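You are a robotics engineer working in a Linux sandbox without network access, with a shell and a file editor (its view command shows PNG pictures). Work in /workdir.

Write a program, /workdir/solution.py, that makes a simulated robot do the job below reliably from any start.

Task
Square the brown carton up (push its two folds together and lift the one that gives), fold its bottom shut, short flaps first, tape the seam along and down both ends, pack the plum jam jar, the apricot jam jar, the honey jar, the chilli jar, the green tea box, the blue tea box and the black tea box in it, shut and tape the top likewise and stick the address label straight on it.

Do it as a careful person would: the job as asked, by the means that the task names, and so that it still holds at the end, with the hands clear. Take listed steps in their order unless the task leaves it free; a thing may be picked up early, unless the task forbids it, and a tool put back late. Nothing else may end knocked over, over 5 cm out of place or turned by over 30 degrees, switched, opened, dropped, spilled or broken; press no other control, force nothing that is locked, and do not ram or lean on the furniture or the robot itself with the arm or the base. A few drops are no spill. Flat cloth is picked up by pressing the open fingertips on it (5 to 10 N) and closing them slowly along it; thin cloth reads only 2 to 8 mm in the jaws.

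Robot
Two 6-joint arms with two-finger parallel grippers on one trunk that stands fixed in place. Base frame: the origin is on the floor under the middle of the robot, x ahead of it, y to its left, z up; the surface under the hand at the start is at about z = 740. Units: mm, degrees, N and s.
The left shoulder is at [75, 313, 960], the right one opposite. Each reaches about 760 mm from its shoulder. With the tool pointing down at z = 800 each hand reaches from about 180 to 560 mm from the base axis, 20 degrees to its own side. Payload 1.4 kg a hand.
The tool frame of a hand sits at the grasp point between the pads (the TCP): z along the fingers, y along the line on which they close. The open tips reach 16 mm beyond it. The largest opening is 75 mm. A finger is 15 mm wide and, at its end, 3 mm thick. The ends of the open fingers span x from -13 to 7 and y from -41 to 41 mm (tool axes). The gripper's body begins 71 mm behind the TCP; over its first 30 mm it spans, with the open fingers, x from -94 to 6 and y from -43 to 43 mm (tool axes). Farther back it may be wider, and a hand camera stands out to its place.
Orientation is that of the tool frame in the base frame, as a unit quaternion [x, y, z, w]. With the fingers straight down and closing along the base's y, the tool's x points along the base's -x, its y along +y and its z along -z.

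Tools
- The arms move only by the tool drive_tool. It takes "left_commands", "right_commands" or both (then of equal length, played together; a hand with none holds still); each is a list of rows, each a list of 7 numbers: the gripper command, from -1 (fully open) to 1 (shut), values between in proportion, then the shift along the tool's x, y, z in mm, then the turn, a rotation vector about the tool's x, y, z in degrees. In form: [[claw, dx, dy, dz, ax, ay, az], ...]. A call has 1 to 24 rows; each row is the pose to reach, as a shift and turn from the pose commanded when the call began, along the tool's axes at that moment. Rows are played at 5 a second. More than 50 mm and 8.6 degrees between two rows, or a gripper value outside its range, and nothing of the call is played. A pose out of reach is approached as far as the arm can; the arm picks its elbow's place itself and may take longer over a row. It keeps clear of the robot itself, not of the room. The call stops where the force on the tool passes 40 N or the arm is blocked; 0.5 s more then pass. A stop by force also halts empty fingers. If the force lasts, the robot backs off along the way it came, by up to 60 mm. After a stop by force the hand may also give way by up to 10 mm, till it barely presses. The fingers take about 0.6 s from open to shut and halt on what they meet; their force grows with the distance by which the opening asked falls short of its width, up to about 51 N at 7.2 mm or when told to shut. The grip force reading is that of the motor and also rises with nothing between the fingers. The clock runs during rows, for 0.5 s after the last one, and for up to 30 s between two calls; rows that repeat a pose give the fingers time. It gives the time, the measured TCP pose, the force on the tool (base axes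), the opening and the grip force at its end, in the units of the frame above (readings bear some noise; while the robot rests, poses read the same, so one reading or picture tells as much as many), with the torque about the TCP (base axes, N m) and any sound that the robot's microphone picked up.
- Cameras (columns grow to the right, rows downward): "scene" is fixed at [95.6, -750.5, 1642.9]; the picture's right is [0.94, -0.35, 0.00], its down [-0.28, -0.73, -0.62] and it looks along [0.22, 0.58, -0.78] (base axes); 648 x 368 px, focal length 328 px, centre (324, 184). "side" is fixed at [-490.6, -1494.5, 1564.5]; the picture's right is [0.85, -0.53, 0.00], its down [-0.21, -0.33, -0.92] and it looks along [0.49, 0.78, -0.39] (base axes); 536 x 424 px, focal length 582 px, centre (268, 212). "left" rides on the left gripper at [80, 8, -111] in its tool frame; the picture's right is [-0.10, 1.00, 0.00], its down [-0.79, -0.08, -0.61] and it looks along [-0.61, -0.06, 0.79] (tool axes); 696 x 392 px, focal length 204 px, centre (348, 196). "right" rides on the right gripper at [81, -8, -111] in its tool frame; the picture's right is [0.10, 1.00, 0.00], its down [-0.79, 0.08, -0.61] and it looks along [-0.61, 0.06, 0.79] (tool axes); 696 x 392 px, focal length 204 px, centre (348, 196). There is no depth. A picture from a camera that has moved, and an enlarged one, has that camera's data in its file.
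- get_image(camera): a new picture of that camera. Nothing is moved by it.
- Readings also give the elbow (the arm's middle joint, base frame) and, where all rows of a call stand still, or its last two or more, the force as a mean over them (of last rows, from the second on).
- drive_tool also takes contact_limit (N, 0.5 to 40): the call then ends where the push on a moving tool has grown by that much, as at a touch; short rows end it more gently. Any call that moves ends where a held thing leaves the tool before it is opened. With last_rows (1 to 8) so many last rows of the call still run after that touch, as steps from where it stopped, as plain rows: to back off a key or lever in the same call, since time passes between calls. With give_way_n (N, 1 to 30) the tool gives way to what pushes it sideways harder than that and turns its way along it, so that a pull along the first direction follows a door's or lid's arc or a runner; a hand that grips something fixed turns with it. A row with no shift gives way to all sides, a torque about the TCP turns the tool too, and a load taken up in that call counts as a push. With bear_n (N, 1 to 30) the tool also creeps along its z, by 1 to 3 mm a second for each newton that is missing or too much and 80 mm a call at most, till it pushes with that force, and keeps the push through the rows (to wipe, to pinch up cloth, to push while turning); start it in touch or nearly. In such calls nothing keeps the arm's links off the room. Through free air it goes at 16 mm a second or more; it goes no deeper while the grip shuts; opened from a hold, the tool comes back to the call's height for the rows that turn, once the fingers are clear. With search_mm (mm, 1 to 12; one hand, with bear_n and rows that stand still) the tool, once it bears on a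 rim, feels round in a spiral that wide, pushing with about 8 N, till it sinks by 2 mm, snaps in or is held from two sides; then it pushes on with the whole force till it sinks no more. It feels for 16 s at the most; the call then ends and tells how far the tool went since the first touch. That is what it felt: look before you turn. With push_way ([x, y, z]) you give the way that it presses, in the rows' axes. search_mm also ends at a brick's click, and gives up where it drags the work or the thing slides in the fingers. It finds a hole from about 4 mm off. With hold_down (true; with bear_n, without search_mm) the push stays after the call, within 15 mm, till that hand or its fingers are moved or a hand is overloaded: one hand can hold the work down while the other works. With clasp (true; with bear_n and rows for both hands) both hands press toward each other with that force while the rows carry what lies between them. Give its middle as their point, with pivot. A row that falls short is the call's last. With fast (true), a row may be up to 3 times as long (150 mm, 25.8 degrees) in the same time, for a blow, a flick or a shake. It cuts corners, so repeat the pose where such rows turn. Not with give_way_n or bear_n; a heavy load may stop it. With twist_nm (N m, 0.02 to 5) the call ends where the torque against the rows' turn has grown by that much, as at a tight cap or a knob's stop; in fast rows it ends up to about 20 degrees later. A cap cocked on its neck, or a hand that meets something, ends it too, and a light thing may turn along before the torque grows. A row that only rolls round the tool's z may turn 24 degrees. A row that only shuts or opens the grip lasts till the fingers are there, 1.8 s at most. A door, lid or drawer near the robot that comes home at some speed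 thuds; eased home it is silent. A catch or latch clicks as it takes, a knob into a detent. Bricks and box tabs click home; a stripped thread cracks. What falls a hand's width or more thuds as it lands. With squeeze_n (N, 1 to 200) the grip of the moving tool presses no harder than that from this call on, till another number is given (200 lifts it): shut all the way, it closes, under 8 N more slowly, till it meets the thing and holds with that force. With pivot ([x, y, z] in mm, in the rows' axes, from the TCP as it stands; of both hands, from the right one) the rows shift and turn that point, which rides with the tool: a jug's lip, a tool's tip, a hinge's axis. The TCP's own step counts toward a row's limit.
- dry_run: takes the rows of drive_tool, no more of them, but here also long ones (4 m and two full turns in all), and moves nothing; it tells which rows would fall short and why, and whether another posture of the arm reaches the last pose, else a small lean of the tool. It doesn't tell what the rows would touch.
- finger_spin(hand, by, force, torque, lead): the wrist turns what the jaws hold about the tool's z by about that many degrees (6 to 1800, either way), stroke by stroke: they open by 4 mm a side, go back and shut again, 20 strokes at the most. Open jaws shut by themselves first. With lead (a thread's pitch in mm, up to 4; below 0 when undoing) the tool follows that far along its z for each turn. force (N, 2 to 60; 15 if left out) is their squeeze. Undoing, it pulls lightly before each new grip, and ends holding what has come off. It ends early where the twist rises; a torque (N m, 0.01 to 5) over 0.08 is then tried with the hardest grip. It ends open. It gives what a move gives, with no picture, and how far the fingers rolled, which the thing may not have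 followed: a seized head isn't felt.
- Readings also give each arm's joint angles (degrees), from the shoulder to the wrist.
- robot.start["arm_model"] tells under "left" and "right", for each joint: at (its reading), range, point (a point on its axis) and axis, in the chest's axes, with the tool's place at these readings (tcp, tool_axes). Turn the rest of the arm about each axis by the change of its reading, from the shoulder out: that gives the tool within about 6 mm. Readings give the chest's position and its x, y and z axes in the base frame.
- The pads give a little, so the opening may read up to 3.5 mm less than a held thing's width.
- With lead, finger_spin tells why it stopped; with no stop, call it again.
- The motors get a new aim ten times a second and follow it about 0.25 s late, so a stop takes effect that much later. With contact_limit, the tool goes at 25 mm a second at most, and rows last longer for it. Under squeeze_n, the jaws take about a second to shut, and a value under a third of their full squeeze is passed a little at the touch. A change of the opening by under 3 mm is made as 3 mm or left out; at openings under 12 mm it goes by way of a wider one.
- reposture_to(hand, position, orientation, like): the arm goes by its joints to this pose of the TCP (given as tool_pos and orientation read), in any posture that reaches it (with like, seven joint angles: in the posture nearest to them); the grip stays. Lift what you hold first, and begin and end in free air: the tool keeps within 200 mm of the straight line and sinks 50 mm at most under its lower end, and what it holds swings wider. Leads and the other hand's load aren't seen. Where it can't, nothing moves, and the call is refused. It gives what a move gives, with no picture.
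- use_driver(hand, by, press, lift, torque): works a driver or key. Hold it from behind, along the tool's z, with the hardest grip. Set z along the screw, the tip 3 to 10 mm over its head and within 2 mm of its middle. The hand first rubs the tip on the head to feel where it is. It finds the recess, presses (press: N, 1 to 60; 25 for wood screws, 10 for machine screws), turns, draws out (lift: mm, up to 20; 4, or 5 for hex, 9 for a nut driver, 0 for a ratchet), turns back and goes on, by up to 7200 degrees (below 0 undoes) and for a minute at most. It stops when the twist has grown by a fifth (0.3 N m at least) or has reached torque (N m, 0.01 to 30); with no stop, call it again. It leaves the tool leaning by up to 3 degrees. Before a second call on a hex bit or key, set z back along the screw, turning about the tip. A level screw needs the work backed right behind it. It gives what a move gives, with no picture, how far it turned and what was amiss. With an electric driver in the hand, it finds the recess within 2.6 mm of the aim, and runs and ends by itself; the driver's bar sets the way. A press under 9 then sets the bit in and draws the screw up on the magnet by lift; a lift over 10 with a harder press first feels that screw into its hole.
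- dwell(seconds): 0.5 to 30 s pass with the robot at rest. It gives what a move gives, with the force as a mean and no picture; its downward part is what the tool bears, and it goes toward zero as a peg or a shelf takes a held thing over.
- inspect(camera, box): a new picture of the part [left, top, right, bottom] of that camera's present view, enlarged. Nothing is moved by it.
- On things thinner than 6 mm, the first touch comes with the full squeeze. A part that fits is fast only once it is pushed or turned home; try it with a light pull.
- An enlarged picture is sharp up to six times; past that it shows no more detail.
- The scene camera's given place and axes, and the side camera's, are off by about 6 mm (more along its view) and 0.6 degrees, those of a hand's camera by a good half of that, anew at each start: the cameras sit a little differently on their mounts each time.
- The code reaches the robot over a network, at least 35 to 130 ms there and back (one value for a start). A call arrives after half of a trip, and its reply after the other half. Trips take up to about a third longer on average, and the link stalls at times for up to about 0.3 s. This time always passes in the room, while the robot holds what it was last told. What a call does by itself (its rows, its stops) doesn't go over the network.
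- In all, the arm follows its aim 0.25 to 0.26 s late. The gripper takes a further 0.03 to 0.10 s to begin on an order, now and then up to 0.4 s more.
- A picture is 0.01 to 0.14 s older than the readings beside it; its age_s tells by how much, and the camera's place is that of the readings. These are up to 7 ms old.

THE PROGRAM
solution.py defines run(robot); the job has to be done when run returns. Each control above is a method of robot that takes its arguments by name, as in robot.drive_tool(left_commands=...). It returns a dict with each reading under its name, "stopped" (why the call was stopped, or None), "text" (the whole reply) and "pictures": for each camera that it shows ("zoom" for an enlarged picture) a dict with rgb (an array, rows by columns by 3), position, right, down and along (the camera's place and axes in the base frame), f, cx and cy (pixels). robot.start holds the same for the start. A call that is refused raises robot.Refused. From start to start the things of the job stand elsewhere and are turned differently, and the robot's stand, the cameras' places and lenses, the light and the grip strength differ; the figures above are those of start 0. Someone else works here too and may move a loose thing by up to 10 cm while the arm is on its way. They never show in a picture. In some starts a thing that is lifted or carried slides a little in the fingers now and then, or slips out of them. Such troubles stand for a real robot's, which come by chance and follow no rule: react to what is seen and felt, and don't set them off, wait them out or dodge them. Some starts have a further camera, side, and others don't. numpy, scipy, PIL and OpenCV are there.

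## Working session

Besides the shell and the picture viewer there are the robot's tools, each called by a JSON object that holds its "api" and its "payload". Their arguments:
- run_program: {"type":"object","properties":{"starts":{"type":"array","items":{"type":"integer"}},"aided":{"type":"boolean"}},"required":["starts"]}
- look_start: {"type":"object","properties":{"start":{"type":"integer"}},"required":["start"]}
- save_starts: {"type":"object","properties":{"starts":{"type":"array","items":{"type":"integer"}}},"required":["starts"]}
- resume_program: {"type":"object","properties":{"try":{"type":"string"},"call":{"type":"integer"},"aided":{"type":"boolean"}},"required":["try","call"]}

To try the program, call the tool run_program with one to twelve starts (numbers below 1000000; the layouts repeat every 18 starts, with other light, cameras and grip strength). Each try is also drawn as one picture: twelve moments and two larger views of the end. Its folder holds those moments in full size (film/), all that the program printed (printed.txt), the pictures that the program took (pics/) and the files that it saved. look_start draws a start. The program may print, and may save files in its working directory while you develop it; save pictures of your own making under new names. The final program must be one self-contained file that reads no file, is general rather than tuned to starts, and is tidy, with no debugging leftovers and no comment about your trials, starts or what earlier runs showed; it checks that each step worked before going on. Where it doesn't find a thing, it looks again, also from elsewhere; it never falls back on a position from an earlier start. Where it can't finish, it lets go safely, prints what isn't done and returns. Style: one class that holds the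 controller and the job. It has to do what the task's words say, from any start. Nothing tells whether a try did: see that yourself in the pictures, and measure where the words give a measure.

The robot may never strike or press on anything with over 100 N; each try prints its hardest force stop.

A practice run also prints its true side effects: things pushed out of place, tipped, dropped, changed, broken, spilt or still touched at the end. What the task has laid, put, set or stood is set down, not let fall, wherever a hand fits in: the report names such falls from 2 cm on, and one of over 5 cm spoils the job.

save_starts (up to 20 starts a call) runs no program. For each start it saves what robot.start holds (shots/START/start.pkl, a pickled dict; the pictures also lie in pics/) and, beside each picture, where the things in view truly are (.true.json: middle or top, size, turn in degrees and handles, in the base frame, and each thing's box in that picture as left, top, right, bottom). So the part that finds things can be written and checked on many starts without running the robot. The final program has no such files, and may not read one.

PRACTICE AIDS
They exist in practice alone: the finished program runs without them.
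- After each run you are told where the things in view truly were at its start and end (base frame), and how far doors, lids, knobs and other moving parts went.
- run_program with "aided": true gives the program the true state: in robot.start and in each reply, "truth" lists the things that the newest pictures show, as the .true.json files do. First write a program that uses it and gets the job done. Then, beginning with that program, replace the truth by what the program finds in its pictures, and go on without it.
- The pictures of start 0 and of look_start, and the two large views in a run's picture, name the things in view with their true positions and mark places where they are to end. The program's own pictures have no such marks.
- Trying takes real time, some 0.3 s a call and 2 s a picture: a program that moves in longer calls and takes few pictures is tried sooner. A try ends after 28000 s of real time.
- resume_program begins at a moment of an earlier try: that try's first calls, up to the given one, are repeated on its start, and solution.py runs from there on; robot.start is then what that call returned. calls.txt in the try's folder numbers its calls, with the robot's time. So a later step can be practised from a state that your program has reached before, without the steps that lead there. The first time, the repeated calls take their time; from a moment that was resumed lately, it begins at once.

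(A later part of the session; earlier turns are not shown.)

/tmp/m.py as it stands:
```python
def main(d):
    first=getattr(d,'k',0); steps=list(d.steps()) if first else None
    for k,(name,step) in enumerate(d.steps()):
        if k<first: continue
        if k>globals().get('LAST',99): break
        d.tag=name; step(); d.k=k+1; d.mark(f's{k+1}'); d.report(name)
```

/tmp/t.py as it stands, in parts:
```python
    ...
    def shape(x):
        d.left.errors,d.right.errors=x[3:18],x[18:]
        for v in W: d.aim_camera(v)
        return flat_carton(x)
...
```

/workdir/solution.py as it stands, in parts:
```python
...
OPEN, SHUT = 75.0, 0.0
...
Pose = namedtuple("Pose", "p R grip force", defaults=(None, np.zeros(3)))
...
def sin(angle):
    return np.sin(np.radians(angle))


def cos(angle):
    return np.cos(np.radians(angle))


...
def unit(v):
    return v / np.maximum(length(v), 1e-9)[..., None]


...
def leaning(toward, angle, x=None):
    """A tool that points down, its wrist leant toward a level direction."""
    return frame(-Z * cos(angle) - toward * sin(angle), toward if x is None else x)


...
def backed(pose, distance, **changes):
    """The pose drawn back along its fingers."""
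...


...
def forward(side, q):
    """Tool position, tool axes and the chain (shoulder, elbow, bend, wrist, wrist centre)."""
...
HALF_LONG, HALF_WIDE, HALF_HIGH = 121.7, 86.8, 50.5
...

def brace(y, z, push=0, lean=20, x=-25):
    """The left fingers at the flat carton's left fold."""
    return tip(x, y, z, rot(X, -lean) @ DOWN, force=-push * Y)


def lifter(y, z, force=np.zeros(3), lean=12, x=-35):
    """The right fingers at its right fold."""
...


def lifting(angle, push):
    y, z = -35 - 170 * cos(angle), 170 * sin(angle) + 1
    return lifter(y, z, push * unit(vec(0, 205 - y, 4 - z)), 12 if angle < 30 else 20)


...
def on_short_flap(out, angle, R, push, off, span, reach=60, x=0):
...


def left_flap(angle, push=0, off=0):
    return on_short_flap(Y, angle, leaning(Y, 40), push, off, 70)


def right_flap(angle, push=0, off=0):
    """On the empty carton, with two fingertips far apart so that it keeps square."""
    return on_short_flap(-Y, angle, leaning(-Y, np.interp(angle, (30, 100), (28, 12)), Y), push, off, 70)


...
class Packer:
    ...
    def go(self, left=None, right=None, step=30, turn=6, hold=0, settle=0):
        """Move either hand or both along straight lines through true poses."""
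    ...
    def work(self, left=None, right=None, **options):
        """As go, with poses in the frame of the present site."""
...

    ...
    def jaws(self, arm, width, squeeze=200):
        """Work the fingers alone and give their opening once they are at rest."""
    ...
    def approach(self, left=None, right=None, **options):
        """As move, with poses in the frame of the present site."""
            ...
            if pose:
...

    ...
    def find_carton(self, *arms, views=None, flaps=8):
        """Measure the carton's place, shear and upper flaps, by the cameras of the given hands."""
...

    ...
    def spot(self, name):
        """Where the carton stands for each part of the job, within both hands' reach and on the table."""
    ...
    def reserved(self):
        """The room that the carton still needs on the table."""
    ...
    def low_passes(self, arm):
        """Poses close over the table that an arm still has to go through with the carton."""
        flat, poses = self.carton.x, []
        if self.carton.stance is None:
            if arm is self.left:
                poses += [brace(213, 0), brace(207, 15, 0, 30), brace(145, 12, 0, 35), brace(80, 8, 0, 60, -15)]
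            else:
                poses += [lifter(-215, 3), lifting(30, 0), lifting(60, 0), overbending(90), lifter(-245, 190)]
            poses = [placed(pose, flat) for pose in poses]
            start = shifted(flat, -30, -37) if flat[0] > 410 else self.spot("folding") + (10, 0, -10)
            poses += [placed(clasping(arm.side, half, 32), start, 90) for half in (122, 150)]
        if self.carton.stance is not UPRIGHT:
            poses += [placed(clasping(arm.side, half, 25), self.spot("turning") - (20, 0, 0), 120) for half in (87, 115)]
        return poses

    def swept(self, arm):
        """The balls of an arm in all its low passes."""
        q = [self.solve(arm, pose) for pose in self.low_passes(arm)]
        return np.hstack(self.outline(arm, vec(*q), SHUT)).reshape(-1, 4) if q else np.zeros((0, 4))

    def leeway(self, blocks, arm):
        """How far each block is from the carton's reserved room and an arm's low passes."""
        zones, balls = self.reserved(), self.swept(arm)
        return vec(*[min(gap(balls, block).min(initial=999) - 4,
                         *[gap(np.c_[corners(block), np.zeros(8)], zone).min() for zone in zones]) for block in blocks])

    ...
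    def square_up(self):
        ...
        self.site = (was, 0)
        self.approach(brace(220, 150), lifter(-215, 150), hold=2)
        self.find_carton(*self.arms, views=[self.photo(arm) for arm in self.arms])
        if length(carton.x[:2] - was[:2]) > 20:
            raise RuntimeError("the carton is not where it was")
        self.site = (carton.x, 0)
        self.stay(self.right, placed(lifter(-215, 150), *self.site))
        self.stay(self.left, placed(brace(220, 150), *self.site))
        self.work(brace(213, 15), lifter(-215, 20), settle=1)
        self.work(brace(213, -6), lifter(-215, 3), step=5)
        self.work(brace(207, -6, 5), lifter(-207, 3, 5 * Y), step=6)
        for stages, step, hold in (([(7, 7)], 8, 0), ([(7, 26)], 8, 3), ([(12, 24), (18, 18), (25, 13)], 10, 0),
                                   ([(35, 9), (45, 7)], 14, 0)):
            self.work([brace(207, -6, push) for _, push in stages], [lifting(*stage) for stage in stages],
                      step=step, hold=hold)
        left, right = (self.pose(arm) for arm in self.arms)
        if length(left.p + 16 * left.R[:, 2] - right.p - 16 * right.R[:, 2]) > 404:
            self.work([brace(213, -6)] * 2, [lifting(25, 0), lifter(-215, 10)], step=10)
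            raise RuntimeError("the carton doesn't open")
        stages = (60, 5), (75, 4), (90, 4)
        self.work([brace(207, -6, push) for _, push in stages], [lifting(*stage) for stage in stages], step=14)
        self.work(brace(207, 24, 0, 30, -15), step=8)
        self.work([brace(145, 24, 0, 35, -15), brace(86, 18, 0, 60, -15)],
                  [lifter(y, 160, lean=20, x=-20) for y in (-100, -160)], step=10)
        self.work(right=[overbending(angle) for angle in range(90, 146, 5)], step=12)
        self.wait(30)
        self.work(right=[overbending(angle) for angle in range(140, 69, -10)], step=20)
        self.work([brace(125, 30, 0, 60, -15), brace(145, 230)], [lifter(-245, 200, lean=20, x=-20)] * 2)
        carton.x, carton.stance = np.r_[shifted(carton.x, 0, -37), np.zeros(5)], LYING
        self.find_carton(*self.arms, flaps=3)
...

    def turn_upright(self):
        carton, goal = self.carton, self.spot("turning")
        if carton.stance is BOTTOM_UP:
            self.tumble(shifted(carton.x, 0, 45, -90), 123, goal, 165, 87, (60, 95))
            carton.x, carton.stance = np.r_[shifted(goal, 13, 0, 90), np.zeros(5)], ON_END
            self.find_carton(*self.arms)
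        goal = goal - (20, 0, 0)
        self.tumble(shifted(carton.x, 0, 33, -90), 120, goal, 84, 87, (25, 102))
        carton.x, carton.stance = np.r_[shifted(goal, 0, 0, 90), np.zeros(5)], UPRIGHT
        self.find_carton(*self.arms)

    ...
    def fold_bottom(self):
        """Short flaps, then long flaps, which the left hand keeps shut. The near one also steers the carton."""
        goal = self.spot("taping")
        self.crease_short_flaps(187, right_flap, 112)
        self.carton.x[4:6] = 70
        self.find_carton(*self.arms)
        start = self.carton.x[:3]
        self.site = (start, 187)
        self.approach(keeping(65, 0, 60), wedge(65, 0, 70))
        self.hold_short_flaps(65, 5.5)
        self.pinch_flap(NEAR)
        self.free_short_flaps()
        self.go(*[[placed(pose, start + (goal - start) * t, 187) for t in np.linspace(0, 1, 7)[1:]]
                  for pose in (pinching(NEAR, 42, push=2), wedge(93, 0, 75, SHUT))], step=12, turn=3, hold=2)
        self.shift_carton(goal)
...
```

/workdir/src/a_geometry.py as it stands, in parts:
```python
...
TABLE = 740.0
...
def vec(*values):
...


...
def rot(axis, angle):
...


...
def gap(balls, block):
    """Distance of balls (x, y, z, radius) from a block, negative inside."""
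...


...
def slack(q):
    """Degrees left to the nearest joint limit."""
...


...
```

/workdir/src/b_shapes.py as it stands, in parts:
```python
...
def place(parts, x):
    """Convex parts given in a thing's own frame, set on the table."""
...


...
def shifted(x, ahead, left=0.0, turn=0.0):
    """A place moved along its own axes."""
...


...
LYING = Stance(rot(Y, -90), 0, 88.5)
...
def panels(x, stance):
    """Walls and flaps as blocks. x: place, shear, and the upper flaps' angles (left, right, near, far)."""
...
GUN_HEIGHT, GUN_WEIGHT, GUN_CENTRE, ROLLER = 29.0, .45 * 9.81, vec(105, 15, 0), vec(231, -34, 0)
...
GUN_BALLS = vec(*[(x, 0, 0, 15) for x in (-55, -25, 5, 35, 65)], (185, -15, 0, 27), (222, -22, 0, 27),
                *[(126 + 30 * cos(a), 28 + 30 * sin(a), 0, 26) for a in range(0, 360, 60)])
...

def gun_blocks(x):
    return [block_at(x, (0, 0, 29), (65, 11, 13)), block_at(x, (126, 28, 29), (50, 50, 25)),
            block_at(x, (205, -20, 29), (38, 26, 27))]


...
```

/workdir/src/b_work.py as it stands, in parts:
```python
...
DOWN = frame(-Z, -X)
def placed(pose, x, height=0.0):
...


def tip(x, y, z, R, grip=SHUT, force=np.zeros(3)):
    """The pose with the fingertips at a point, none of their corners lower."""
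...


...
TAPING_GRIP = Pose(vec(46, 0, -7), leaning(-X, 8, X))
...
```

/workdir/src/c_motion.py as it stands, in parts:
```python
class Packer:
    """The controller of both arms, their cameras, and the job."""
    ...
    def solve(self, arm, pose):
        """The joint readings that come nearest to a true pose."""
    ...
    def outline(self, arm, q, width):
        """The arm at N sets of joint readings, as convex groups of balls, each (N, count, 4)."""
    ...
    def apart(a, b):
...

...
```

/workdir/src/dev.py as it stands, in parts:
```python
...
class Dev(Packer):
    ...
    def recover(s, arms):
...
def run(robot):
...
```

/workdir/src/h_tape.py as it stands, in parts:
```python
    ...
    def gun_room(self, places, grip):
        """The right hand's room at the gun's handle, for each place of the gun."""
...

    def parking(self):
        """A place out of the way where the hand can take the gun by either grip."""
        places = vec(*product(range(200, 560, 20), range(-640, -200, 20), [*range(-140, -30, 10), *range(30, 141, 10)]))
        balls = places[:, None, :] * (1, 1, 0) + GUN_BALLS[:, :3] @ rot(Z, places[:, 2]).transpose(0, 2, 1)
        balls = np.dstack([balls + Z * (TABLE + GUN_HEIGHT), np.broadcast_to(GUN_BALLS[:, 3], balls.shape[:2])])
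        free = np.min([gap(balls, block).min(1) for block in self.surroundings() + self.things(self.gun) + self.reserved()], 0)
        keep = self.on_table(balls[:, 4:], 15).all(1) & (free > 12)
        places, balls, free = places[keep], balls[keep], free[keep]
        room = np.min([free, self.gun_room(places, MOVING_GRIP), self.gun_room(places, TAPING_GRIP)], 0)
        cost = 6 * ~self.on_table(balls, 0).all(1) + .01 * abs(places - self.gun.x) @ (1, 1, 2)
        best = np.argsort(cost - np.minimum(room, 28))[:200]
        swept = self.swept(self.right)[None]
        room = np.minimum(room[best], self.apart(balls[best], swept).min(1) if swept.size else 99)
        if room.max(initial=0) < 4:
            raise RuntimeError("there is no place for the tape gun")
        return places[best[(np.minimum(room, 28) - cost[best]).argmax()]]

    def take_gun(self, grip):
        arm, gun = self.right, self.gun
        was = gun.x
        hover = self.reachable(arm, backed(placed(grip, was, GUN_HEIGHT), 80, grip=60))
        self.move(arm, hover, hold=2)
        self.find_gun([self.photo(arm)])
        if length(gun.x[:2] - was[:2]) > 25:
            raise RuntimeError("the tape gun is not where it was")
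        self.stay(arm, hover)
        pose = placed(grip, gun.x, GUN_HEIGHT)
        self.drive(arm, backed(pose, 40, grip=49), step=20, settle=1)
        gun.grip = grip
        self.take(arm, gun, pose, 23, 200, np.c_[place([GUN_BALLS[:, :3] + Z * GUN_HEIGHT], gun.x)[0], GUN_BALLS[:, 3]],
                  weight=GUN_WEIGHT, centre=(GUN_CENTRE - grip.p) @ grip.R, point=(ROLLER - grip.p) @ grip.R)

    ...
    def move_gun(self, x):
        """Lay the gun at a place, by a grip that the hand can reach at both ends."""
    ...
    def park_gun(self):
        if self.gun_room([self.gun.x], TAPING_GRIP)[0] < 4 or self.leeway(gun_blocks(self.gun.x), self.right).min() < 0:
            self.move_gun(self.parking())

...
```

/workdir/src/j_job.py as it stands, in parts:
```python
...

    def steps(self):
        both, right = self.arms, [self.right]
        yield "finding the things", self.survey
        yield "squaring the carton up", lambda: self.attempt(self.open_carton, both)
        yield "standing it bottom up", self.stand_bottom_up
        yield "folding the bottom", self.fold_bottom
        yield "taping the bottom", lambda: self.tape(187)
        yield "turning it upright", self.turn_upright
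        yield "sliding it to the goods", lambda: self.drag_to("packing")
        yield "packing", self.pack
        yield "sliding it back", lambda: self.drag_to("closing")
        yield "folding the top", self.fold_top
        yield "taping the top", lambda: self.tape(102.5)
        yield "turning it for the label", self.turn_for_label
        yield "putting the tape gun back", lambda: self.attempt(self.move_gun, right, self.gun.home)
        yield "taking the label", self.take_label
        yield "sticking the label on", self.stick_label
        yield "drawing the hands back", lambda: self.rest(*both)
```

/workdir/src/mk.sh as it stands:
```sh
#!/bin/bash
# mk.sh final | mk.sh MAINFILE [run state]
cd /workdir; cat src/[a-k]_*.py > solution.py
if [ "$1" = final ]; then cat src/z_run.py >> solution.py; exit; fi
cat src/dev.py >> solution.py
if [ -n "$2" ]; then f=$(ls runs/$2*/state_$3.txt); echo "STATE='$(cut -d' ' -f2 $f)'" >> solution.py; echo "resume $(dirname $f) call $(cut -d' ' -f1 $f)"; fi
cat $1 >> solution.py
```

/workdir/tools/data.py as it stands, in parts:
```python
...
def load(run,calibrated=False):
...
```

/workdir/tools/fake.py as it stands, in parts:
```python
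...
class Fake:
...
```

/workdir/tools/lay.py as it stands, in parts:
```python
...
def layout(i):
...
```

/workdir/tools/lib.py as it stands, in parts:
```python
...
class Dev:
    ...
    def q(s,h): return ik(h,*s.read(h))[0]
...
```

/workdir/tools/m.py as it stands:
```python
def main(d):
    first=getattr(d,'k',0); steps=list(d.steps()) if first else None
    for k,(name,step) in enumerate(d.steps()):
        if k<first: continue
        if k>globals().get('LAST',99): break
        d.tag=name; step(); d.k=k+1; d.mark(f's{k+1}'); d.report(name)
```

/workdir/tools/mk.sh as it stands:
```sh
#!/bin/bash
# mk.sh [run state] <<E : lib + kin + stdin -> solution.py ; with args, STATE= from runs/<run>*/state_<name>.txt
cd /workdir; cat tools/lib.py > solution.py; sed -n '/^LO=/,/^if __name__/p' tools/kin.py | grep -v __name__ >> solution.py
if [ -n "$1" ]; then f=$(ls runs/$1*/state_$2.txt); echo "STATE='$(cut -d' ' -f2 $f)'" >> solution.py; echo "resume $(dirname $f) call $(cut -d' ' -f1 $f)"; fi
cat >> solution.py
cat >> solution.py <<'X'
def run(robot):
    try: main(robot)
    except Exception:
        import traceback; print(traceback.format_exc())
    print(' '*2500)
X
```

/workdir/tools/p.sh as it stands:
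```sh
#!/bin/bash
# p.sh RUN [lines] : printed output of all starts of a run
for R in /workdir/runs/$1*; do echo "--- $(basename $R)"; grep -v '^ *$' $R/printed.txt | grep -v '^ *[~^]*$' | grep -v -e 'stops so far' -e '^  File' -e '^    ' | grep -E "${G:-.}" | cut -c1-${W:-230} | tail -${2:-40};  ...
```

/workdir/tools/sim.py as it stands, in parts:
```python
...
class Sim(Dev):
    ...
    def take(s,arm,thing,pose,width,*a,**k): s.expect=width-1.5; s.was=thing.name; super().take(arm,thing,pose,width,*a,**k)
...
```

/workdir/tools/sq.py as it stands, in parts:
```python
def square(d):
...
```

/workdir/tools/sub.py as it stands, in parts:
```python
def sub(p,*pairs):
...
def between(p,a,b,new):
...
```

```bash
cd /workdir; cat tools/s.sh; cat tools/sim.py | head -120; cat tools/lay.py | head -30
```

```text
#!/bin/bash
cd /workdir; timeout 570 python3 tools/sim.py "$@" | sed 's/crease_short_flaps:[0-9]* r miss [34]mm[^;]*; //g; s/fold_bottom:[0-9]* l miss 3mm 5deg[^;]*//' | grep -v ': $' | grep -v "${H:-zzz}"
"""offline dry run with ideal perception: python3 tools/sim.py LAYOUT..."""
import sys,os,pickle,glob,time,traceback; sys.path.insert(0,'/workdir'); sys.path.insert(0,'/workdir/tools')
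from fake import *
import solution
TABLES={0:(220,-150),1:(165,55),2:(265,0),3:(265,-45),4:(215,-45),5:(265,0)}
def truth(i):
    for f in sorted(glob.glob('/workdir/runs/*_start*/shots.pkl')):
        if int(f.split('start')[1].split('/')[0])%18==i:
            D=pickle.load(open(f,'rb'))
            if len(D['shots'])>20:
                T={}
                for s in D['shots'][:34]:
                    for k,t in s['truth'].items(): T.setdefault(k,t)
                if 'red tape gun' in T: return T,D['shots'][-1].get('table')
    return None,None
class Sim(Dev):
    def __init__(s,i):
        s.i=i; s.log=[]; super().__init__(Fake(i)); s.worst={}
    @staticmethod
    def order(arm,q,force): return Pose(*forward(arm.side,q)[:2])
    def pose(s,arm): return s.true_pose(arm,s.joints(arm))
    def settle(s,*a): s.robot.t+=.7
    def resume(s,arm): pass
    def mark(s,n): pass
    def photo(s,arm): s.robot.t+=.2; return None
    def jaws(s,arm,width,squeeze=200):
        super().jaws(arm,width,squeeze)
        if width==0:
            w=getattr(s,'expect',3); s.expect=3; s.robot.r[arm.name+'_gripper_width']=w; return w
        return width
    def take(s,arm,thing,pose,width,*a,**k): s.expect=width-1.5; s.was=thing.name; super().take(arm,thing,pose,width,*a,**k)
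    def check_hold(s,arm): pass
    def survey(s):
        T,tab=truth(s.i); s.rest(s.right,s.left); t=T['brown carton inside']; v=level(t['yaw']+90.); u=np.cross(Z,v); C=vec(*t['top'])+44.6*v-85*u
        s.carton=SimpleNamespace(name='carton',x=vec(C[0],C[1],t['yaw']+90),stance=None)
        s.table=SimpleNamespace(**tab) if tab else SimpleNamespace(near=TABLES[s.i][0],middle=TABLES[s.i][1])
        if os.environ.get('NEAR'): s.table.near=int(os.environ['NEAR'])
        g=T['red tape gun']; s.gun=SimpleNamespace(name='gun',x=vec(*g['handles'][0][:2],g['yaw'])); s.gun.home=s.gun.x
        l=T['address label']; s.label=SimpleNamespace(name='label',x=vec(*l['centre'][:2],l['yaw']+90))
        for k,t in T.items():
            if k.endswith((' jar','tea box')): s.goods.append(SimpleNamespace(name=k,look='gold' if k.endswith('jar') else k.split()[0],size=JAR[0] if k.endswith('jar') else TEA[0],floor=0.,packed=False,x=vec(*t['centre'][:2],t['yaw'])))
        s.surveyed=True; s.robot.t+=110
    def locate(s,*a,**k): pass
    def check_good(s,*a): pass
    def go(s,left=None,right=None,**k):
        fr=[f for f in traceback.extract_stack() if f.filename.endswith('solution.py') and f.name not in('go','work','drive','move','approach','attempt','roll','rest','photos','views_of','<lambda>')]
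        where=f'{fr[-1].name}:{fr[-1].lineno}' if fr else '?'
        old={a.name:a.aim for a in s.arms}; super().go(left,right,**k)
        if not s.surveyed: return
        ways={a.name:([w] if isinstance(w,Pose) else list(w)) for a,w in zip(s.arms,(left,right)) if w is not None}
        n=len(next(iter(ways.values()))); Q={}
        for a in s.arms:
            W=[old[a.name]]+ways.get(a.name,[a.aim]*n); W=[w._replace(grip=a.aim.grip) if w.grip is None else w for w in W]
            P=[between(x,y,t) for x,y in zip(W,W[1:]) for t in((.5,1) if n>4 else(.25,.5,.75,1))]
            q=vec(*[s.solve(a,p) for p in P]); Q[a.name]=np.hstack(s.outline(a,q,a.aim.grip))
            if a.name not in ways: continue
            got=s.true_pose(a,q); miss=length(got.p-vec(*[p.p for p in P])).max(); rm=max(length(rotvec(r@p.R.T)) for r,p in zip(got.R,P))
            if miss>2 or rm>4: kk=np.argmin(slack(q)); s.flag(where,a,f'miss {miss:.0f}mm {rm:.0f}deg q={q[kk].round().astype(int)}',miss+rm)
            balls=Q[a.name]; front=np.hstack(s.outline(a,q,a.aim.grip)[:-3])
            c=min(gap(front,PLATFORM).min()-18,gap(front,MAST).min()-30)
            if c<0: s.flag(where,a,f'body {c:.0f}',-c)
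            cm=[Packer.order(a,qq,p.force) for qq,p in zip(q,P)]; cam=vec(*[np.r_[c.p+c.R@hand_balls(a.side,0)[-1][-1,:3],0] for c in cm]); c=gap(cam,PLATFORM).min()
            if c<62: s.flag(where,a,f'cam {c:.0f}',-c)
            items=[(f'env{j}',b) for j,b in enumerate(s.surroundings())]+[(g.name,good_block(g)) for g in s.goods if g is not a.held and not g.packed]+[('gun',b) for b in gun_blocks(s.gun.x) if a.held is not s.gun]+[('feeder',block_at(s.label.x,(12,0,38),(75,60,38)))]
            for name,b in items:
                c=gap(balls,b).min()
                if c<2 and not (name=='feeder' and fr[-1].name=='take_label') and not (fr[-1].name=='put' and name==getattr(s,'was',None)): s.flag(where,a,f'{name} {c:.0f}',-c,name)
        c=s.apart(Q['left'],Q['right']).min()
        if c<8: s.flag(where,s.left,f'arms {c:.0f}',-c)
    def flag(s,where,a,text,val,kind=None):
        key=(where,a.name[0],kind or text.split()[0])
        if val>s.worst.get(key,(-99,))[0]: s.worst[key]=(val,text)
    def move_gun(s,x): print('   gun',s.gun.x,'->',x); super().move_gun(x)
    def set_aside(s,g): x=g.x; super().set_aside(g); print('   aside',g.name,x,'->',g.x)
def simulate(i,last=99,first=0):
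    d=Sim(i)
    for k,(name,step) in enumerate(d.steps()):
        if k>last: break
        t=time.process_time(); d.worst={}
        try: step()
        except Exception: print(i,name,traceback.format_exc()[-700:]); return d
        if k==0: print('layout',i,vars(d.table),'C',d.carton.x,'G',d.gun.x,'L',d.label.x)
        txt='; '.join(f'{w} {h} {v[1]}' for (w,h,_),v in d.worst.items())
        if txt or os.environ.get('V'): print(f' {k} {name} t={d.robot.t:.0f} cpu={time.process_time()-t:.0f}: {txt}')
    print(' total',round(d.robot.t),'calls',d.n)
    return d
if __name__=='__main__':
    for i in sys.argv[1:]: simulate(int(i),int(os.environ.get('LAST',99)))
import json,glob,numpy as np
def layout(i):
    T={}
    for f in glob.glob(f'/workdir/shots/{i}/pics/*.true.json'):
        for t in json.load(open(f))['things']: T[t['name']]=t
    return T
if __name__=='__main__':
  for i in range(18):
    T=layout(i); g=T.get('red tape gun'); l=T.get('address label'); c=T.get('brown carton'); n=T.get('brown carton inside')
    f=lambda p:'%4d,%4d'%tuple(p[:2])
    print(i,'C',c and f(c['centre'])+' %d'%c['yaw'],'| G',g and f(g['handles'][0])+' %d'%g['yaw'],'| L',l and f(l['centre'])+' %d'%l['yaw'],'|',' '.join(f(t['centre']).replace(' ','') for k,t in T.items() if k.endswith(('jar','box'))))
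```

```bash
cd /workdir; python3 - <<'E'
import sys,pickle,glob; sys.path.insert(0,'/workdir')
from solution import *
np.set_printoptions(precision=0,suppress=True)
D=pickle.load(open(glob.glob('runs/067_start44*/shots.pkl')[0],'rb'))
e=[e for e in D['trace'] if e['n']==199][0]
print({k[13:].replace(' flap',''):(t.get('centre'),t.get('now')) for k,t in e['truth'].items() if 'carton' in k and 'inside' not in k})
print({k:t['centre'] for k,t in e['truth'].items() if 'carton' not in k})
a=e['arms']['left']; print(a['q'],[c.round() for c in forward(-1,a['q'])[2]])
E
grep -c . runs/067_start44/calls.txt; sed -n 196,204p runs/067_start44/calls.txt | cut -c1-200
```

```text
{'': ([522.0, -128.0, 749.0], None), 'left bottom': ([420.0, 40.0, 823.0], 4.0), 'right bottom': ([437.0, -199.0, 808.0], 0.1), 'right wall': ([527.0, -193.0, 808.0], 135.0), 'left wall': ([510.0, 49.0, 821.0], 135.0), 'back bottom': ([421.0, -23.0, 881.0], -1.4), 'front bottom': ([429.0, -135.0, 749.0], 0.1)}
{'plum jam jar': [401.0, 357.0, 771.0], 'apricot jam jar': [406.0, 465.0, 771.0], 'honey jar': [493.0, 258.0, 771.0], 'chilli jar': [735.0, 208.0, 771.0], 'green tea box': [531.0, 401.0, 774.0], 'blue tea box': [565.0, 302.0, 774.0], 'black tea box': [633.0, 183.0, 774.0], 'address label': [558.0, -545.0, 815.0]}
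[ 23.  54. 108. -25.  48.  51.] [array([ 78., 292., 960.]), array([ 276.,  209., 1115.]), array([ 340.,  183., 1095.]), array([398., 158., 900.]), array([445., 139., 846.])]
239
196 371.1 s drive_tool
197 372.6 s drive_tool
198 375.9 s drive_tool
199 381.1 s drive_tool
200 411.7 s dwell
201 415.4 s drive_tool
202 418.0 s drive_tool
203 419.9 s drive_tool
204 420.0 s get_image
```

View /workdir/runs/067_start44/film.png

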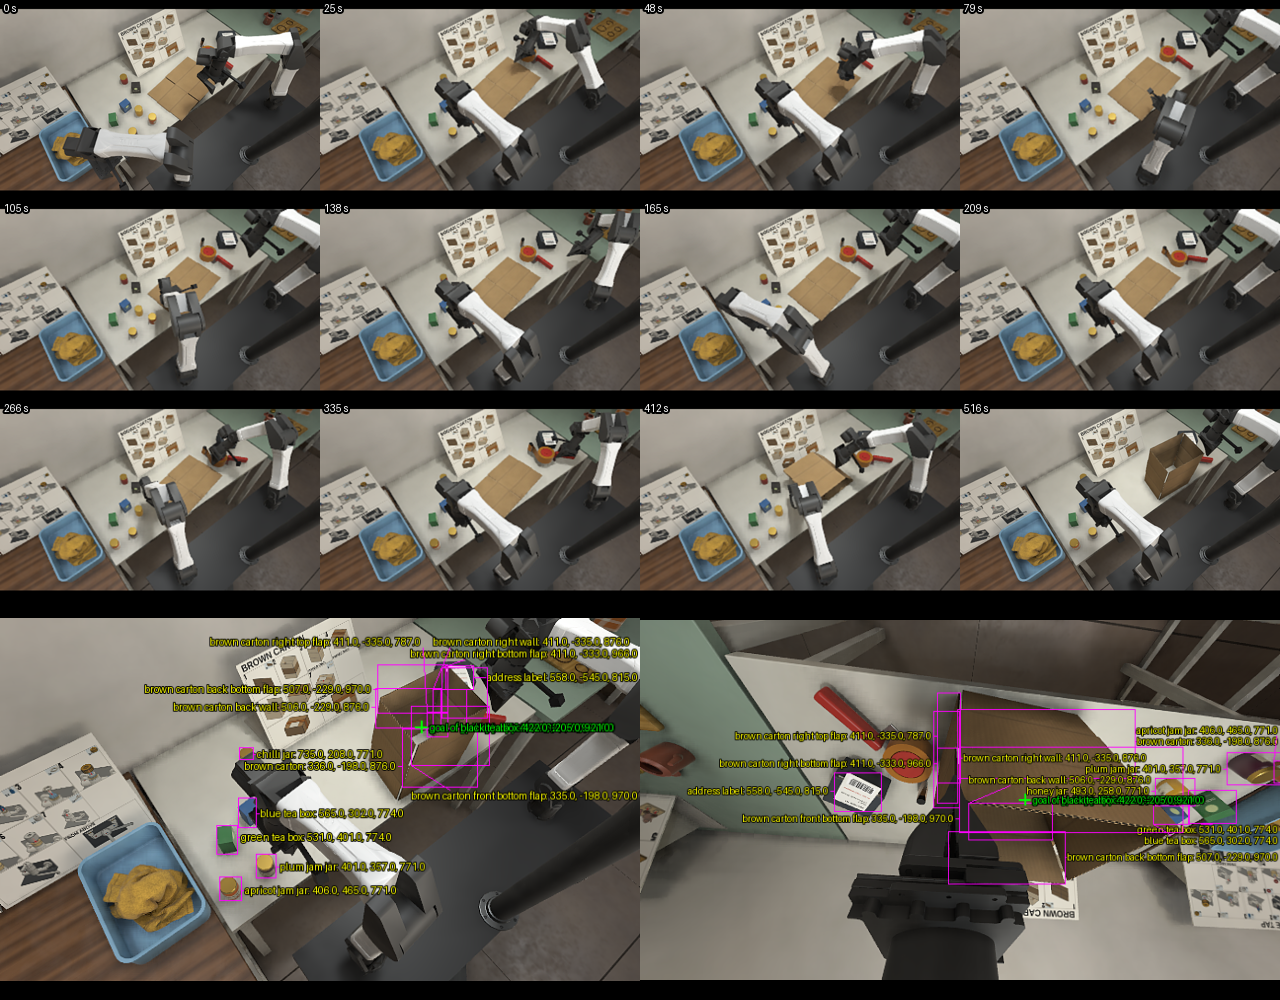

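```bash
cd /workdir; src/mk.sh tools/m.py; cat > /tmp/ob.py <<'E'
import sys; sys.path.insert(0,'/workdir'); sys.path.insert(0,'/workdir/tools')
from fake import *
from lay import layout
d=Packer(Fake(0)); C=[]
for i in range(18):
    T=layout(i); t=T.get('brown carton'); x=shifted(vec(*t['centre'][:2],t['yaw']+90),0,-85); C.append(x)
print(np.array(C).round().astype(int).tolist())
for lean in (55,60,66,72):
  for yaw in (-30,-15,0,15):
    out=[];tb=[];sl=[]
    for x in C:
        P=panels(np.r_[shifted(x,0,-37+61),-45,0,0,0,0],LYING)
        if sum(b.p[2]*(b.p[1]-x[1]) for b in P[:6:3])<0: pass
        pose=placed(tip(-15,86,18,rot(Z,yaw)@rot(X,-lean)@DOWN),x); q=d.solve(d.left,pose)
        G=d.outline(d.left,q[None],0); best=[]
        for s in (45,-45):
            P=panels(np.r_[shifted(x,0,-37+61),s,0,0,0,0],LYING); top=max(P[6::3],key=lambda b:b.p[2])
            if ((top.p-(x[0],x[1],0))@rot(Z,x[2]))[1]>30: best=P
        out.append(min(gap(np.hstack(G[2:]),b).min() for b in best)); B=np.hstack(G[2:])[0]; tb.append((B[:,2]-B[:,3]).min()-TABLE); sl.append(slack(q))
    print(lean,yaw,'carton',np.round(np.percentile(out,[0,25,50])),'table',round(min(tb)),'slack',round(min(sl)))
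E
python3 /tmp/ob.py
```

```text
Traceback (most recent call last):
  File "/tmp/ob.py", line 6, in <module>
    T=layout(i); t=T.get('brown carton'); x=shifted(vec(*t['centre'][:2],t['yaw']+90),0,-85); C.append(x)
                                                         ~^^^^^^^^^^
TypeError: 'NoneType' object is not subscriptable
```

```bash
cd /workdir; sed -i "s/t=T.get('brown carton'); x=shifted(vec(\*t\['centre'\]\[:2\],t\['yaw'\]+90),0,-85); C.append(x)/t=T.get('brown carton inside'); t and C.append(shifted(vec(*t['top'][:2],t['yaw']+90),44.6,-85))/" /tmp/ob.py; python3 /tmp/ob.py
```

```text
[[363, -123, 16], [363, 85, 0], [463, 35, 0], [463, -19, 21], [385, -21, 23], [430, 19, 5], [424, -133, 15], [414, -11, 6], [477, -78, 11], [407, -26, 9], [472, 46, -14], [363, -15, 0], [384, -69, 5], [463, 35, 0], [513, 35, 0], [463, -15, 0], [391, 31, 19], [467, 10, -13]]
55 -30 carton [-33. -31. -29.] table 42 slack 2
55 -15 carton [-37. -31. -30.] table 41 slack 2
55 0 carton [-25. -24. -24.] table 41 slack 16
55 15 carton [-19. -18. -18.] table 41 slack 7
60 -30 carton [-35. -31. -31.] table 33 slack 2
60 -15 carton [-34. -30. -25.] table 33 slack 2
60 0 carton [-14. -13. -13.] table 32 slack 10
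60 15 carton [-12. -11. -10.] table 32 slack 6
66 -30 carton [-37. -30. -28.] table 9 slack 2
66 -15 carton [-34. -27. -18.] table 20 slack 2
66 0 carton [-10.  -9.  -9.] table 22 slack 2
66 15 carton [-16. -15. -15.] table 22 slack 2
72 -30 carton [-30. -25. -23.] table -3 slack 2
72 -15 carton [-28. -21. -15.] table -7 slack 2
72 0 carton [-16. -14. -13.] table 11 slack 2
72 15 carton [-15. -14. -13.] table 12 slack 2
```

```bash
cd /workdir; cat tools/sub.py; python3 - <<'E'
import sys; sys.path.insert(0,'tools')
from sub import *
sub('b_work','def brace(y, z, push=0, lean=20, x=-25):\n    """The left fingers at the flat carton\'s left fold."""','def brace(y, z, push=0, lean=32, x=-25):\n    """The left fingers at the flat carton\'s left fold, leant so as to bear on its lower layer."""',
'''def lifting(angle, push):
    y, z = -35 - 170 * cos(angle), 170 * sin(angle) + 1
    return lifter(y, z, push * unit(vec(0, 205 - y, 4 - z)), 12 if angle < 30 else 20)''',
'''def lifting(angle, push):
    """They push toward the left fold, at first upright so as to bear on the upper layer."""
    y, z = -35 - 170 * cos(angle), 170 * sin(angle) + 1
    return lifter(y, z, push * unit(vec(0, 205 - y, 4 - z)), np.interp(angle, (10, 18, 30), (1, 12, 20)))''',
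'''def left_flap(angle, push=0, off=0):
    return on_short_flap(Y, angle, leaning(Y, 40), push, off, 70)
''','''def astride(side, shear, grip, back=0):
    """A hand has the upper edge of the upright short flap on its side."""
    return backed(Pose(vec(0, -side * HALF_LONG, 68), rot(Z, shear) @ leaning(-X, 25), grip), back)


def left_flap(angle, push=0, off=0):
    return on_short_flap(Y, angle, leaning(Y, 40), push, off, 70, np.interp(angle, (15, 50), (70, 60)))
''',
'''    return on_short_flap(-Y, angle, leaning(-Y, np.interp(angle, (30, 100), (28, 12)), Y), push, off, 70)''',
'''    R = leaning(-Y, np.interp(angle, (30, 100), (28, 12)), Y)
    return on_short_flap(-Y, angle, R, push, off, 70, np.interp(angle, (15, 50), (73, 60)))''')
between('g_carton','''        self.work(brace(213, 15), lifter''','''        left, right = (self.pose''','''        self.work(brace(214, 15), lifter(-217, 20), settle=1)
        self.work(brace(214, -6), lifter(-217, 4), step=5)
        self.work(brace(207, -6, 5), lifting(1, 5), step=6)
        for stages in ([(8, 8), (8, 11)], [(8, 25)] * 3 + [(12, 22), (18, 16), (30, 10)], [(45, 7)]):
            self.work([brace(207, -6, push) for _, push in stages], [lifting(*stage) for stage in stages], step=10)
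''')
sub('g_carton','self.work([brace(213, -6)] * 2, [lifting(25, 0), lifter(-215, 10)], step=10)','self.work([brace(207, -6, 5)] * 2, [lifting(25, 5), lifting(2, 3)], step=10)',
'self.work(brace(207, 24, 0, 30, -15), step=8)','self.work(brace(207, 24, x=-15), step=8)',
'''    def turn_upright(self):''','''    def straighten(self):
        """Take the standing tube by both short flaps and bend it a little past square."""
        start, goal = self.carton.x[:4], np.r_[self.spot("folding"), 0]
        goal[3] = 11 if start[3] < 0 else -3
        self.site = (start, 187)
        self.approach(*[astride(arm.side, start[3], 49, 60) for arm in self.arms])
        self.work(*[astride(arm.side, start[3], 49, 35) for arm in self.arms], settle=1)
        self.work(*[astride(arm.side, start[3], 49) for arm in self.arms], step=15)
        if not all([1 < self.jaws(arm, SHUT) < 8 for arm in self.arms]):
            raise RuntimeError("a hand has missed its short flap")
        self.go(*[[placed(astride(arm.side, x[3], SHUT), x, 187) for x in np.linspace(start, goal, 6)[1:]]
                  for arm in self.arms], step=15, turn=4, hold=2, settle=1)
        self.site = (goal, 187)
        self.work(*[astride(arm.side, 3, SHUT) for arm in self.arms])
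        self.work(*[astride(arm.side, 3, 30) for arm in self.arms], hold=3)
        self.work(*[astride(arm.side, 3, 30, 60) for arm in self.arms])
        self.carton.x[:4] = *goal[:3], 0
        self.find_carton(*self.arms)

    def turn_upright(self):''',
'''        goal = self.spot("taping")
        self.crease''','''        goal = self.spot("taping")
        for _ in range(3):
            if abs(self.carton.x[3]) > 4 or abs(self.carton.x[:3] - self.spot("folding")) @ (1, 1, 4) > 45:
                self.straighten()
        self.crease''')
sub('f_goods','poses += [brace(213, 0), brace(207, 15, 0, 30), brace(145','poses += [brace(214, 0), brace(145')
E
src/mk.sh tools/m.py 067_start44 s3; echo "LAST=3" >> solution.py
```

```text
def sub(p,*pairs):
    p='/workdir/src/'+p if '/' not in p else p; s=open(p).read()
    for a,b in zip(pairs[::2],pairs[1::2]):
        assert s.count(a)==1,(p,a,s.count(a)); s=s.replace(a,b)
    open(p,'w').write(s)
def between(p,a,b,new):
    p='/workdir/src/'+p if '/' not in p else p; s=open(p).read(); assert s.count(a)==1,(a,s.count(a)); i=s.index(a); j=s.index(b,i) if b else len(s)
    open(p,'w').write(s[:i]+new+s[j:])
resume runs/067_start44 call 223Traceback (most recent call last):
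  File "<stdin>", line 3, in <module>
  File "/workdir/tools/sub.py", line 2, in sub
    p='/workdir/src/'+p if '/' not in p else p; s=open(p).read()
                                                  ~~~~^^^
FileNotFoundError: [Errno 2] No such file or directory: '/workdir/src/b_work'
```

```bash
cd /workdir; sed -i "s|p='/workdir/src/'+p if '/' not in p else p|p='/workdir/src/'+p.removesuffix('.py')+'.py' if '/' not in p else p|" tools/sub.py; python3 - <<'E'
import sys; sys.path.insert(0,'tools')
from sub import *
sub('b_work','def brace(y, z, push=0, lean=20, x=-25):\n    """The left fingers at the flat carton\'s left fold."""','def brace(y, z, push=0, lean=32, x=-25):\n    """The left fingers at the flat carton\'s left fold, leant so as to bear on its lower layer."""',
'''def lifting(angle, push):
    y, z = -35 - 170 * cos(angle), 170 * sin(angle) + 1
    return lifter(y, z, push * unit(vec(0, 205 - y, 4 - z)), 12 if angle < 30 else 20)''',
'''def lifting(angle, push):
    """They push toward the left fold, at first upright so as to bear on the upper layer."""
    y, z = -35 - 170 * cos(angle), 170 * sin(angle) + 1
    return lifter(y, z, push * unit(vec(0, 205 - y, 4 - z)), np.interp(angle, (10, 18, 30), (1, 12, 20)))''',
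'''def left_flap(angle, push=0, off=0):
    return on_short_flap(Y, angle, leaning(Y, 40), push, off, 70)
''','''def astride(side, shear, grip, back=0):
    """A hand has the upper edge of the upright short flap on its side."""
    return backed(Pose(vec(0, -side * HALF_LONG, 68), rot(Z, shear) @ leaning(-X, 25), grip), back)


def left_flap(angle, push=0, off=0):
    return on_short_flap(Y, angle, leaning(Y, 40), push, off, 70, np.interp(angle, (15, 50), (70, 60)))
''',
'''    return on_short_flap(-Y, angle, leaning(-Y, np.interp(angle, (30, 100), (28, 12)), Y), push, off, 70)''',
'''    R = leaning(-Y, np.interp(angle, (30, 100), (28, 12)), Y)
    return on_short_flap(-Y, angle, R, push, off, 70, np.interp(angle, (15, 50), (73, 60)))''')
between('g_carton','''        self.work(brace(213, 15), lifter''','''        left, right = (self.pose''','''        self.work(brace(214, 15), lifter(-217, 20), settle=1)
        self.work(brace(214, -6), lifter(-217, 4), step=5)
        self.work(brace(207, -6, 5), lifting(1, 5), step=6)
        for stages in ([(8, 8), (8, 11)], [(8, 25)] * 3 + [(12, 22), (18, 16), (30, 10)], [(45, 7)]):
            self.work([brace(207, -6, push) for _, push in stages], [lifting(*stage) for stage in stages], step=10)
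''')
sub('g_carton','self.work([brace(213, -6)] * 2, [lifting(25, 0), lifter(-215, 10)], step=10)','self.work([brace(207, -6, 5)] * 2, [lifting(25, 5), lifting(2, 3)], step=10)',
'self.work(brace(207, 24, 0, 30, -15), step=8)','self.work(brace(207, 24, x=-15), step=8)',
'''    def turn_upright(self):''','''    def straighten(self):
        """Take the standing tube by both short flaps and bend it a little past square."""
        start, goal = self.carton.x[:4], np.r_[self.spot("folding"), 0]
        goal[3] = 11 if start[3] < 0 else -3
        self.site = (start, 187)
        self.approach(*[astride(arm.side, start[3], 49, 60) for arm in self.arms])
        self.work(*[astride(arm.side, start[3], 49, 35) for arm in self.arms], settle=1)
        self.work(*[astride(arm.side, start[3], 49) for arm in self.arms], step=15)
        if not all([1 < self.jaws(arm, SHUT) < 8 for arm in self.arms]):
            raise RuntimeError("a hand has missed its short flap")
        self.go(*[[placed(astride(arm.side, x[3], SHUT), x, 187) for x in np.linspace(start, goal, 6)[1:]]
                  for arm in self.arms], step=15, turn=4, hold=2, settle=1)
        self.site = (goal, 187)
        self.work(*[astride(arm.side, 3, SHUT) for arm in self.arms])
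        self.work(*[astride(arm.side, 3, 30) for arm in self.arms], hold=3)
        self.work(*[astride(arm.side, 3, 30, 60) for arm in self.arms])
        self.carton.x[:4] = *goal[:3], 0
        self.find_carton(*self.arms)

    def turn_upright(self):''',
'''        goal = self.spot("taping")
        self.crease''','''        goal = self.spot("taping")
        for _ in range(3):
            if abs(self.carton.x[3]) > 4 or abs(self.carton.x[:3] - self.spot("folding")) @ (1, 1, 4) > 45:
                self.straighten()
        self.crease''')
sub('f_goods','poses += [brace(213, 0), brace(207, 15, 0, 30), brace(145','poses += [brace(214, 0), brace(145')
E
src/mk.sh tools/m.py 067_start44 s3; echo "LAST=4" >> solution.py
```

```text
resume runs/067_start44 call 223
```

{"api": "resume_program", "payload": {"try": "067_start44", "call": 223, "aided": true}}

```text
start 44: the program ran to its end; ended at 752 s after 123 calls; force stops 0; side effects: none; picture: runs/070_start44/film.png
truly, at the start (base frame, mm): brown carton middle [460.0, 5.0, 742.0], turned -79.0 degrees; plum jam jar middle [401.0, 357.0, 771.0], turned -159.0 degrees; brown carton inside top [417.0, -3.0, 828.0], turned -79.0 degrees; apricot jam jar middle [406.0, 225.0, 771.0], turned -8.0 degrees; honey jar middle [493.0, 258.0, 771.0], turned 65.0 degrees; chilli jar middle [735.0, 208.0, 771.0], turned 67.0 degrees; green tea box middle [531.0, 401.0, 774.0], turned -26.0 degrees; blue tea box middle [565.0, 302.0, 774.0], turned -83.0 degrees; black tea box middle [633.0, 183.0, 774.0], turned -123.0 degrees; address label middle [558.0, -545.0, 815.0], turned -124.0 degrees; brown carton front bottom flap middle [368.0, -12.0, 742.0], turned to 0.0 degrees (shut 90.0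, open 0.0); brown carton left bottom flap middle [365.0, 23.0, 749.0], turned to 0.0 degrees (shut 90.0, open 0.0); brown carton back bottom flap middle [399.0, -179.0, 752.0], turned to 0.0 degrees (shut 90.0, open 0.0); brown carton right bottom flap middle [410.0, -213.0, 745.0], turned to -0.0 degrees (shut 90.0, open 0.0); brown carton left wall middle [454.0, 40.0, 749.0], turned to 2.0 degrees (shut 90.0, open 0.0); brown carton back wall middle [492.0, -162.0, 752.0], turned to 178.0 degrees (shut 90.0, open 0.0)
truly, at the end (base frame, mm): brown carton middle [374.0, -126.0, 876.0], turned -35.0 degrees; plum jam jar middle [401.0, 357.0, 771.0], turned -159.0 degrees; brown carton inside top [424.0, -56.0, 921.0], turned -35.0 degrees; apricot jam jar middle [406.0, 465.0, 771.0], turned -106.0 degrees; honey jar middle [493.0, 258.0, 771.0], turned 65.0 degrees; chilli jar middle [735.0, 208.0, 771.0], turned 67.0 degrees; green tea box middle [531.0, 401.0, 774.0], turned -26.0 degrees; blue tea box middle [565.0, 302.0, 774.0], turned -83.0 degrees; black tea box middle [633.0, 183.0, 774.0], turned -123.0 degrees; address label middle [558.0, -545.0, 815.0], turned -124.0 degrees; brown carton front bottom flap middle [399.0, -91.0, 927.0], turned to 90.2 degrees (shut 90.0, open 0.0); brown carton right bottom flap middle [492.0, -102.0, 923.0], turned to 90.0 degrees (shut 90.0, open 0.0); brown carton front top flap middle [375.0, -125.0, 783.0], turned to 1.7 degrees (shut 90.0, open 0.0); red tape gun middle [453.0, -450.0, 769.0], turned 40.0 degrees; brown carton right wall middle [526.0, -128.0, 876.0], turned to 87.9 degrees (shut 90.0, open 0.0); brown carton left bottom flap middle [362.0, -13.0, 923.0], turned to 90.0 degrees (shut 90.0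, open 0.0)
truly, parts that move: brown carton front bottom flap turns from 90 (shut) to 0 (open) degrees: 0 at the start, 0 to 90.3 on the way, 90.2 at the end; brown carton left bottom flap turns from 90 (shut) to 0 (open) degrees: 0 at the start, -1.4 to 123.4 on the way, 90 at the end; brown carton back bottom flap turns from 90 (shut) to 0 (open) degrees: 0 at the start, -1.4 to 90.3 on the way, 90.2 at the end; brown carton right bottom flap turns from 90 (shut) to 0 (open) degrees: -0 at the start, -0.7 to 118.7 on the way, 90 at the end; brown carton left wall turns from 90 (shut) to 0 (open) degrees: 2 at the start, 2 to 100.7 on the way, 87.9 at the end; brown carton back wall turns from 90 (shut) to 0 (open) degrees: 178 at the start, 87.1 to 178 on the way, 92.1 at the end; brown carton right wall turns from 90 (shut) to 0 (open) degrees: 81 at the start, 81 to 100.7 on the way, 87.9 at the end; brown carton right top flap turns from 90 (shut) to 0 (open) degrees: 0.1 at the start, 0.1 to 0.1 on the way, 0.1 at the end
```

```bash
cd /workdir; tools/p.sh 070
```

```text
--- 070_start44
  [243|2] carton [436 -64  10   3  -1   2  -2   1] d=[ 6 -9  0] s=0.88 true [440. -59. 876.] yaw 11 wall 93 bb-1 fb0 lb-1 rb2 bt0 ft0 lt0 rt0
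  [258|4] carton [435 -66  10  -1  73  71   0   0] d=[-1 -2  0] s=0.90 true [440. -60. 876.] yaw 10 wall 90 bb-1 fb0 lb74 rb71 bt0 ft1 lt0 rt0
  [299|6] carton [418 -62  54  -1  91  90  91  94] d=[-12   3   0] s=0.79 true [426. -56. 876.] yaw 55 wall 88 bb90 fb90 lb90 rb90 bt0 ft0 lt0 rt0
== folding the bottom: n=299 t=639 shots=6
  [301|7] tape gun [ 380 -522   40] d=[0 1 0] s=0.83 true [392.0, -524.0, 769.0] 41.0
  ## 326 heard: snap
  [346|9] carton [420 -63  55  -3  92  86  85  92] d=[ 2 -1  1] s=0.91 true [426. -57. 876.] yaw 55 wall 88 bb90 fb90 lb90 rb90 bt-2 ft2 lt0 rt0
== taping the bottom: n=346 t=752 shots=9
```

```bash
cd /workdir; python3 - <<'E'
import sys; sys.path.insert(0,'tools')
from sub import *
sub('h_tape','''        if self.gun_room([self.gun.x], TAPING_GRIP)[0] < 4 or self.leeway(gun_blocks(self.gun.x), self.right).min() < 0:
            self.move_gun(self.parking())''','''        """Lay the gun where it is out of the way and can be taken for taping, unless it lies so."""
        for _ in range(3):
            balls = gun_balls(self.gun.x[None])
            room = min(self.gun_room([self.gun.x], TAPING_GRIP)[0], self.apart(balls, self.swept(self.right)[None]).min(),
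                       *[gap(balls, block).min() for block in self.reserved()])
            if room > 0:
                return
            self.move_gun(self.parking())''',
'''        balls = places[:, None, :] * (1, 1, 0) + GUN_BALLS[:, :3] @ rot(Z, places[:, 2]).transpose(0, 2, 1)
        balls = np.dstack([balls + Z * (TABLE + GUN_HEIGHT), np.broadcast_to(GUN_BALLS[:, 3], balls.shape[:2])])
''','''        balls = gun_balls(places)
''',
'''        swept = self.swept(self.right)[None]
        room = np.minimum(room[best], self.apart(balls[best], swept).min(1) if swept.size else 99)
''','''        room = np.minimum(room[best], self.apart(balls[best], self.swept(self.right)[None]).min(1))
''',
'''        self.take(arm, gun, pose, 23, 200, np.c_[place([GUN_BALLS[:, :3] + Z * GUN_HEIGHT], gun.x)[0], GUN_BALLS[:, 3]],
                  weight=GUN_WEIGHT, centre''','''        self.take(arm, gun, pose, 23, 200, gun_balls(gun.x[None])[0], weight=GUN_WEIGHT,
                  centre''')
sub('b_shapes','''def gun_blocks(x):''','''def gun_balls(places):
    """The gun's outline at each of N places."""
    middles = places[:, None] * (1, 1, 0) + GUN_BALLS[:, :3] @ rot(Z, places[:, 2]).transpose(0, 2, 1)
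    return np.dstack([middles + Z * (TABLE + GUN_HEIGHT), np.broadcast_to(GUN_BALLS[:, 3], middles.shape[:2])])


def gun_blocks(x):''')
sub('f_goods','''        return np.hstack(self.outline(arm, vec(*q), SHUT)).reshape(-1, 4) if q else np.zeros((0, 4))''','''        return np.hstack(self.outline(arm, vec(*q), SHUT)).reshape(-1, 4) if q else vec((0, 0, 0, 0))''',
'gap(balls, block).min(initial=999) - 4','gap(balls, block).min() - 4')
sub('j_job','''    def steps(self):''','''    def run(self):
        steps = list(self.steps())
        for k, (_, step) in enumerate(steps):
            try:
                step()
            except RuntimeError as trouble:
                with suppress(RuntimeError):
                    self.recover(self.arms)
                print(f"Stopped: {trouble}. Not done: {', '.join(name for name, _ in steps[k:])}.")
                return
        print("The carton is packed, taped and labelled.")

    def steps(self):''')
E
src/mk.sh tools/m.py; tools/s.sh 6 7 8 2>&1 | cut -c1-330
```

```text
layout 6 {'near': np.float64(210.0), 'middle': np.float64(-150.0)} C [ 424.1 -132.6   15. ] G [ 308. -439.   -3.] L [ 400. -599.   -2.]
   gun [ 308. -439.   -3.] -> [ 540. -420.  -80.]
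   aside blue tea box [560.  71.  40.] -> [520. 240.  80.]
   aside honey jar [434. 145. 171.] -> [340. 380.  80.]
   aside apricot jam jar [338. 151. -28.] -> [520. 420. 100.]
 3 folding the bottom t=462 cpu=2: crease_short_flaps:1512 r miss 5mm 12deg q=[-6 22 67 86 60 79]; 
   aside chilli jar [620. 211. 113.] -> [540. 340. 260.]
 9 folding the top t=998 cpu=0: shut_far_flap:1542 l cam 62
   gun [ 540. -420.  -80.] -> [ 308. -439.   -3.]
 total 1241 calls 447
layout 7 {'near': np.float64(265.0), 'middle': np.float64(-45.0)} C [414.2 -10.9   6. ] G [ 377. -324.   -3.] L [ 443. -494.   35.]
   gun [ 377. -324.   -3.] -> [ 540. -320.  -70.]
   aside green tea box [468. 256.   6.] -> [420. 440. 100.]
   aside apricot jam jar [382. 265.  22.] -> [320. 420. 100.]
 3 folding the bottom t=450 cpu=1: crease_short_flaps:1512 r miss 5mm 12deg q=[-6 22 67 86 60 79]; 
   aside black tea box [648. 313.  52.] -> [540. 300. 250.]
   aside blue tea box [ 669.  217. -124.] -> [520. 220. 230.]
 9 folding the top t=1002 cpu=1: shut_far_flap:1542 l cam 62
   gun [ 540. -320.  -70.] -> [ 377. -324.   -3.]
 total 1244 calls 456
layout 8 {'near': np.float64(310.0), 'middle': np.float64(-100.0)} C [477.  -77.9  11. ] G [ 444. -401.    4.] L [ 558. -545.  -34.]
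   gun [ 444. -401.    4.] -> [ 420. -500.   40.]
   aside apricot jam jar [406. 225.  -8.] -> [400. 460. 100.]
 3 folding the bottom t=416 cpu=2: crease_short_flaps:1512 r miss 5mm 13deg q=[-6 25 63 86 60 79]; fold_bottom:1572 l miss 3mm 4deg q=[ 40 -13 160 -45  78  58]
   aside chilli jar [735. 208.  67.] -> [460. 260. 100.]
   aside black tea box [ 633.  183. -123.] -> [520. 240. 230.]
   aside green tea box [531. 401. -26.] -> [520. 400. 100.]
 9 folding the top t=990 cpu=0: shut_far_flap:1542 l cam 62
   gun [ 420. -500.   40.] -> [ 444. -401.    4.]
 total 1229 calls 445
```

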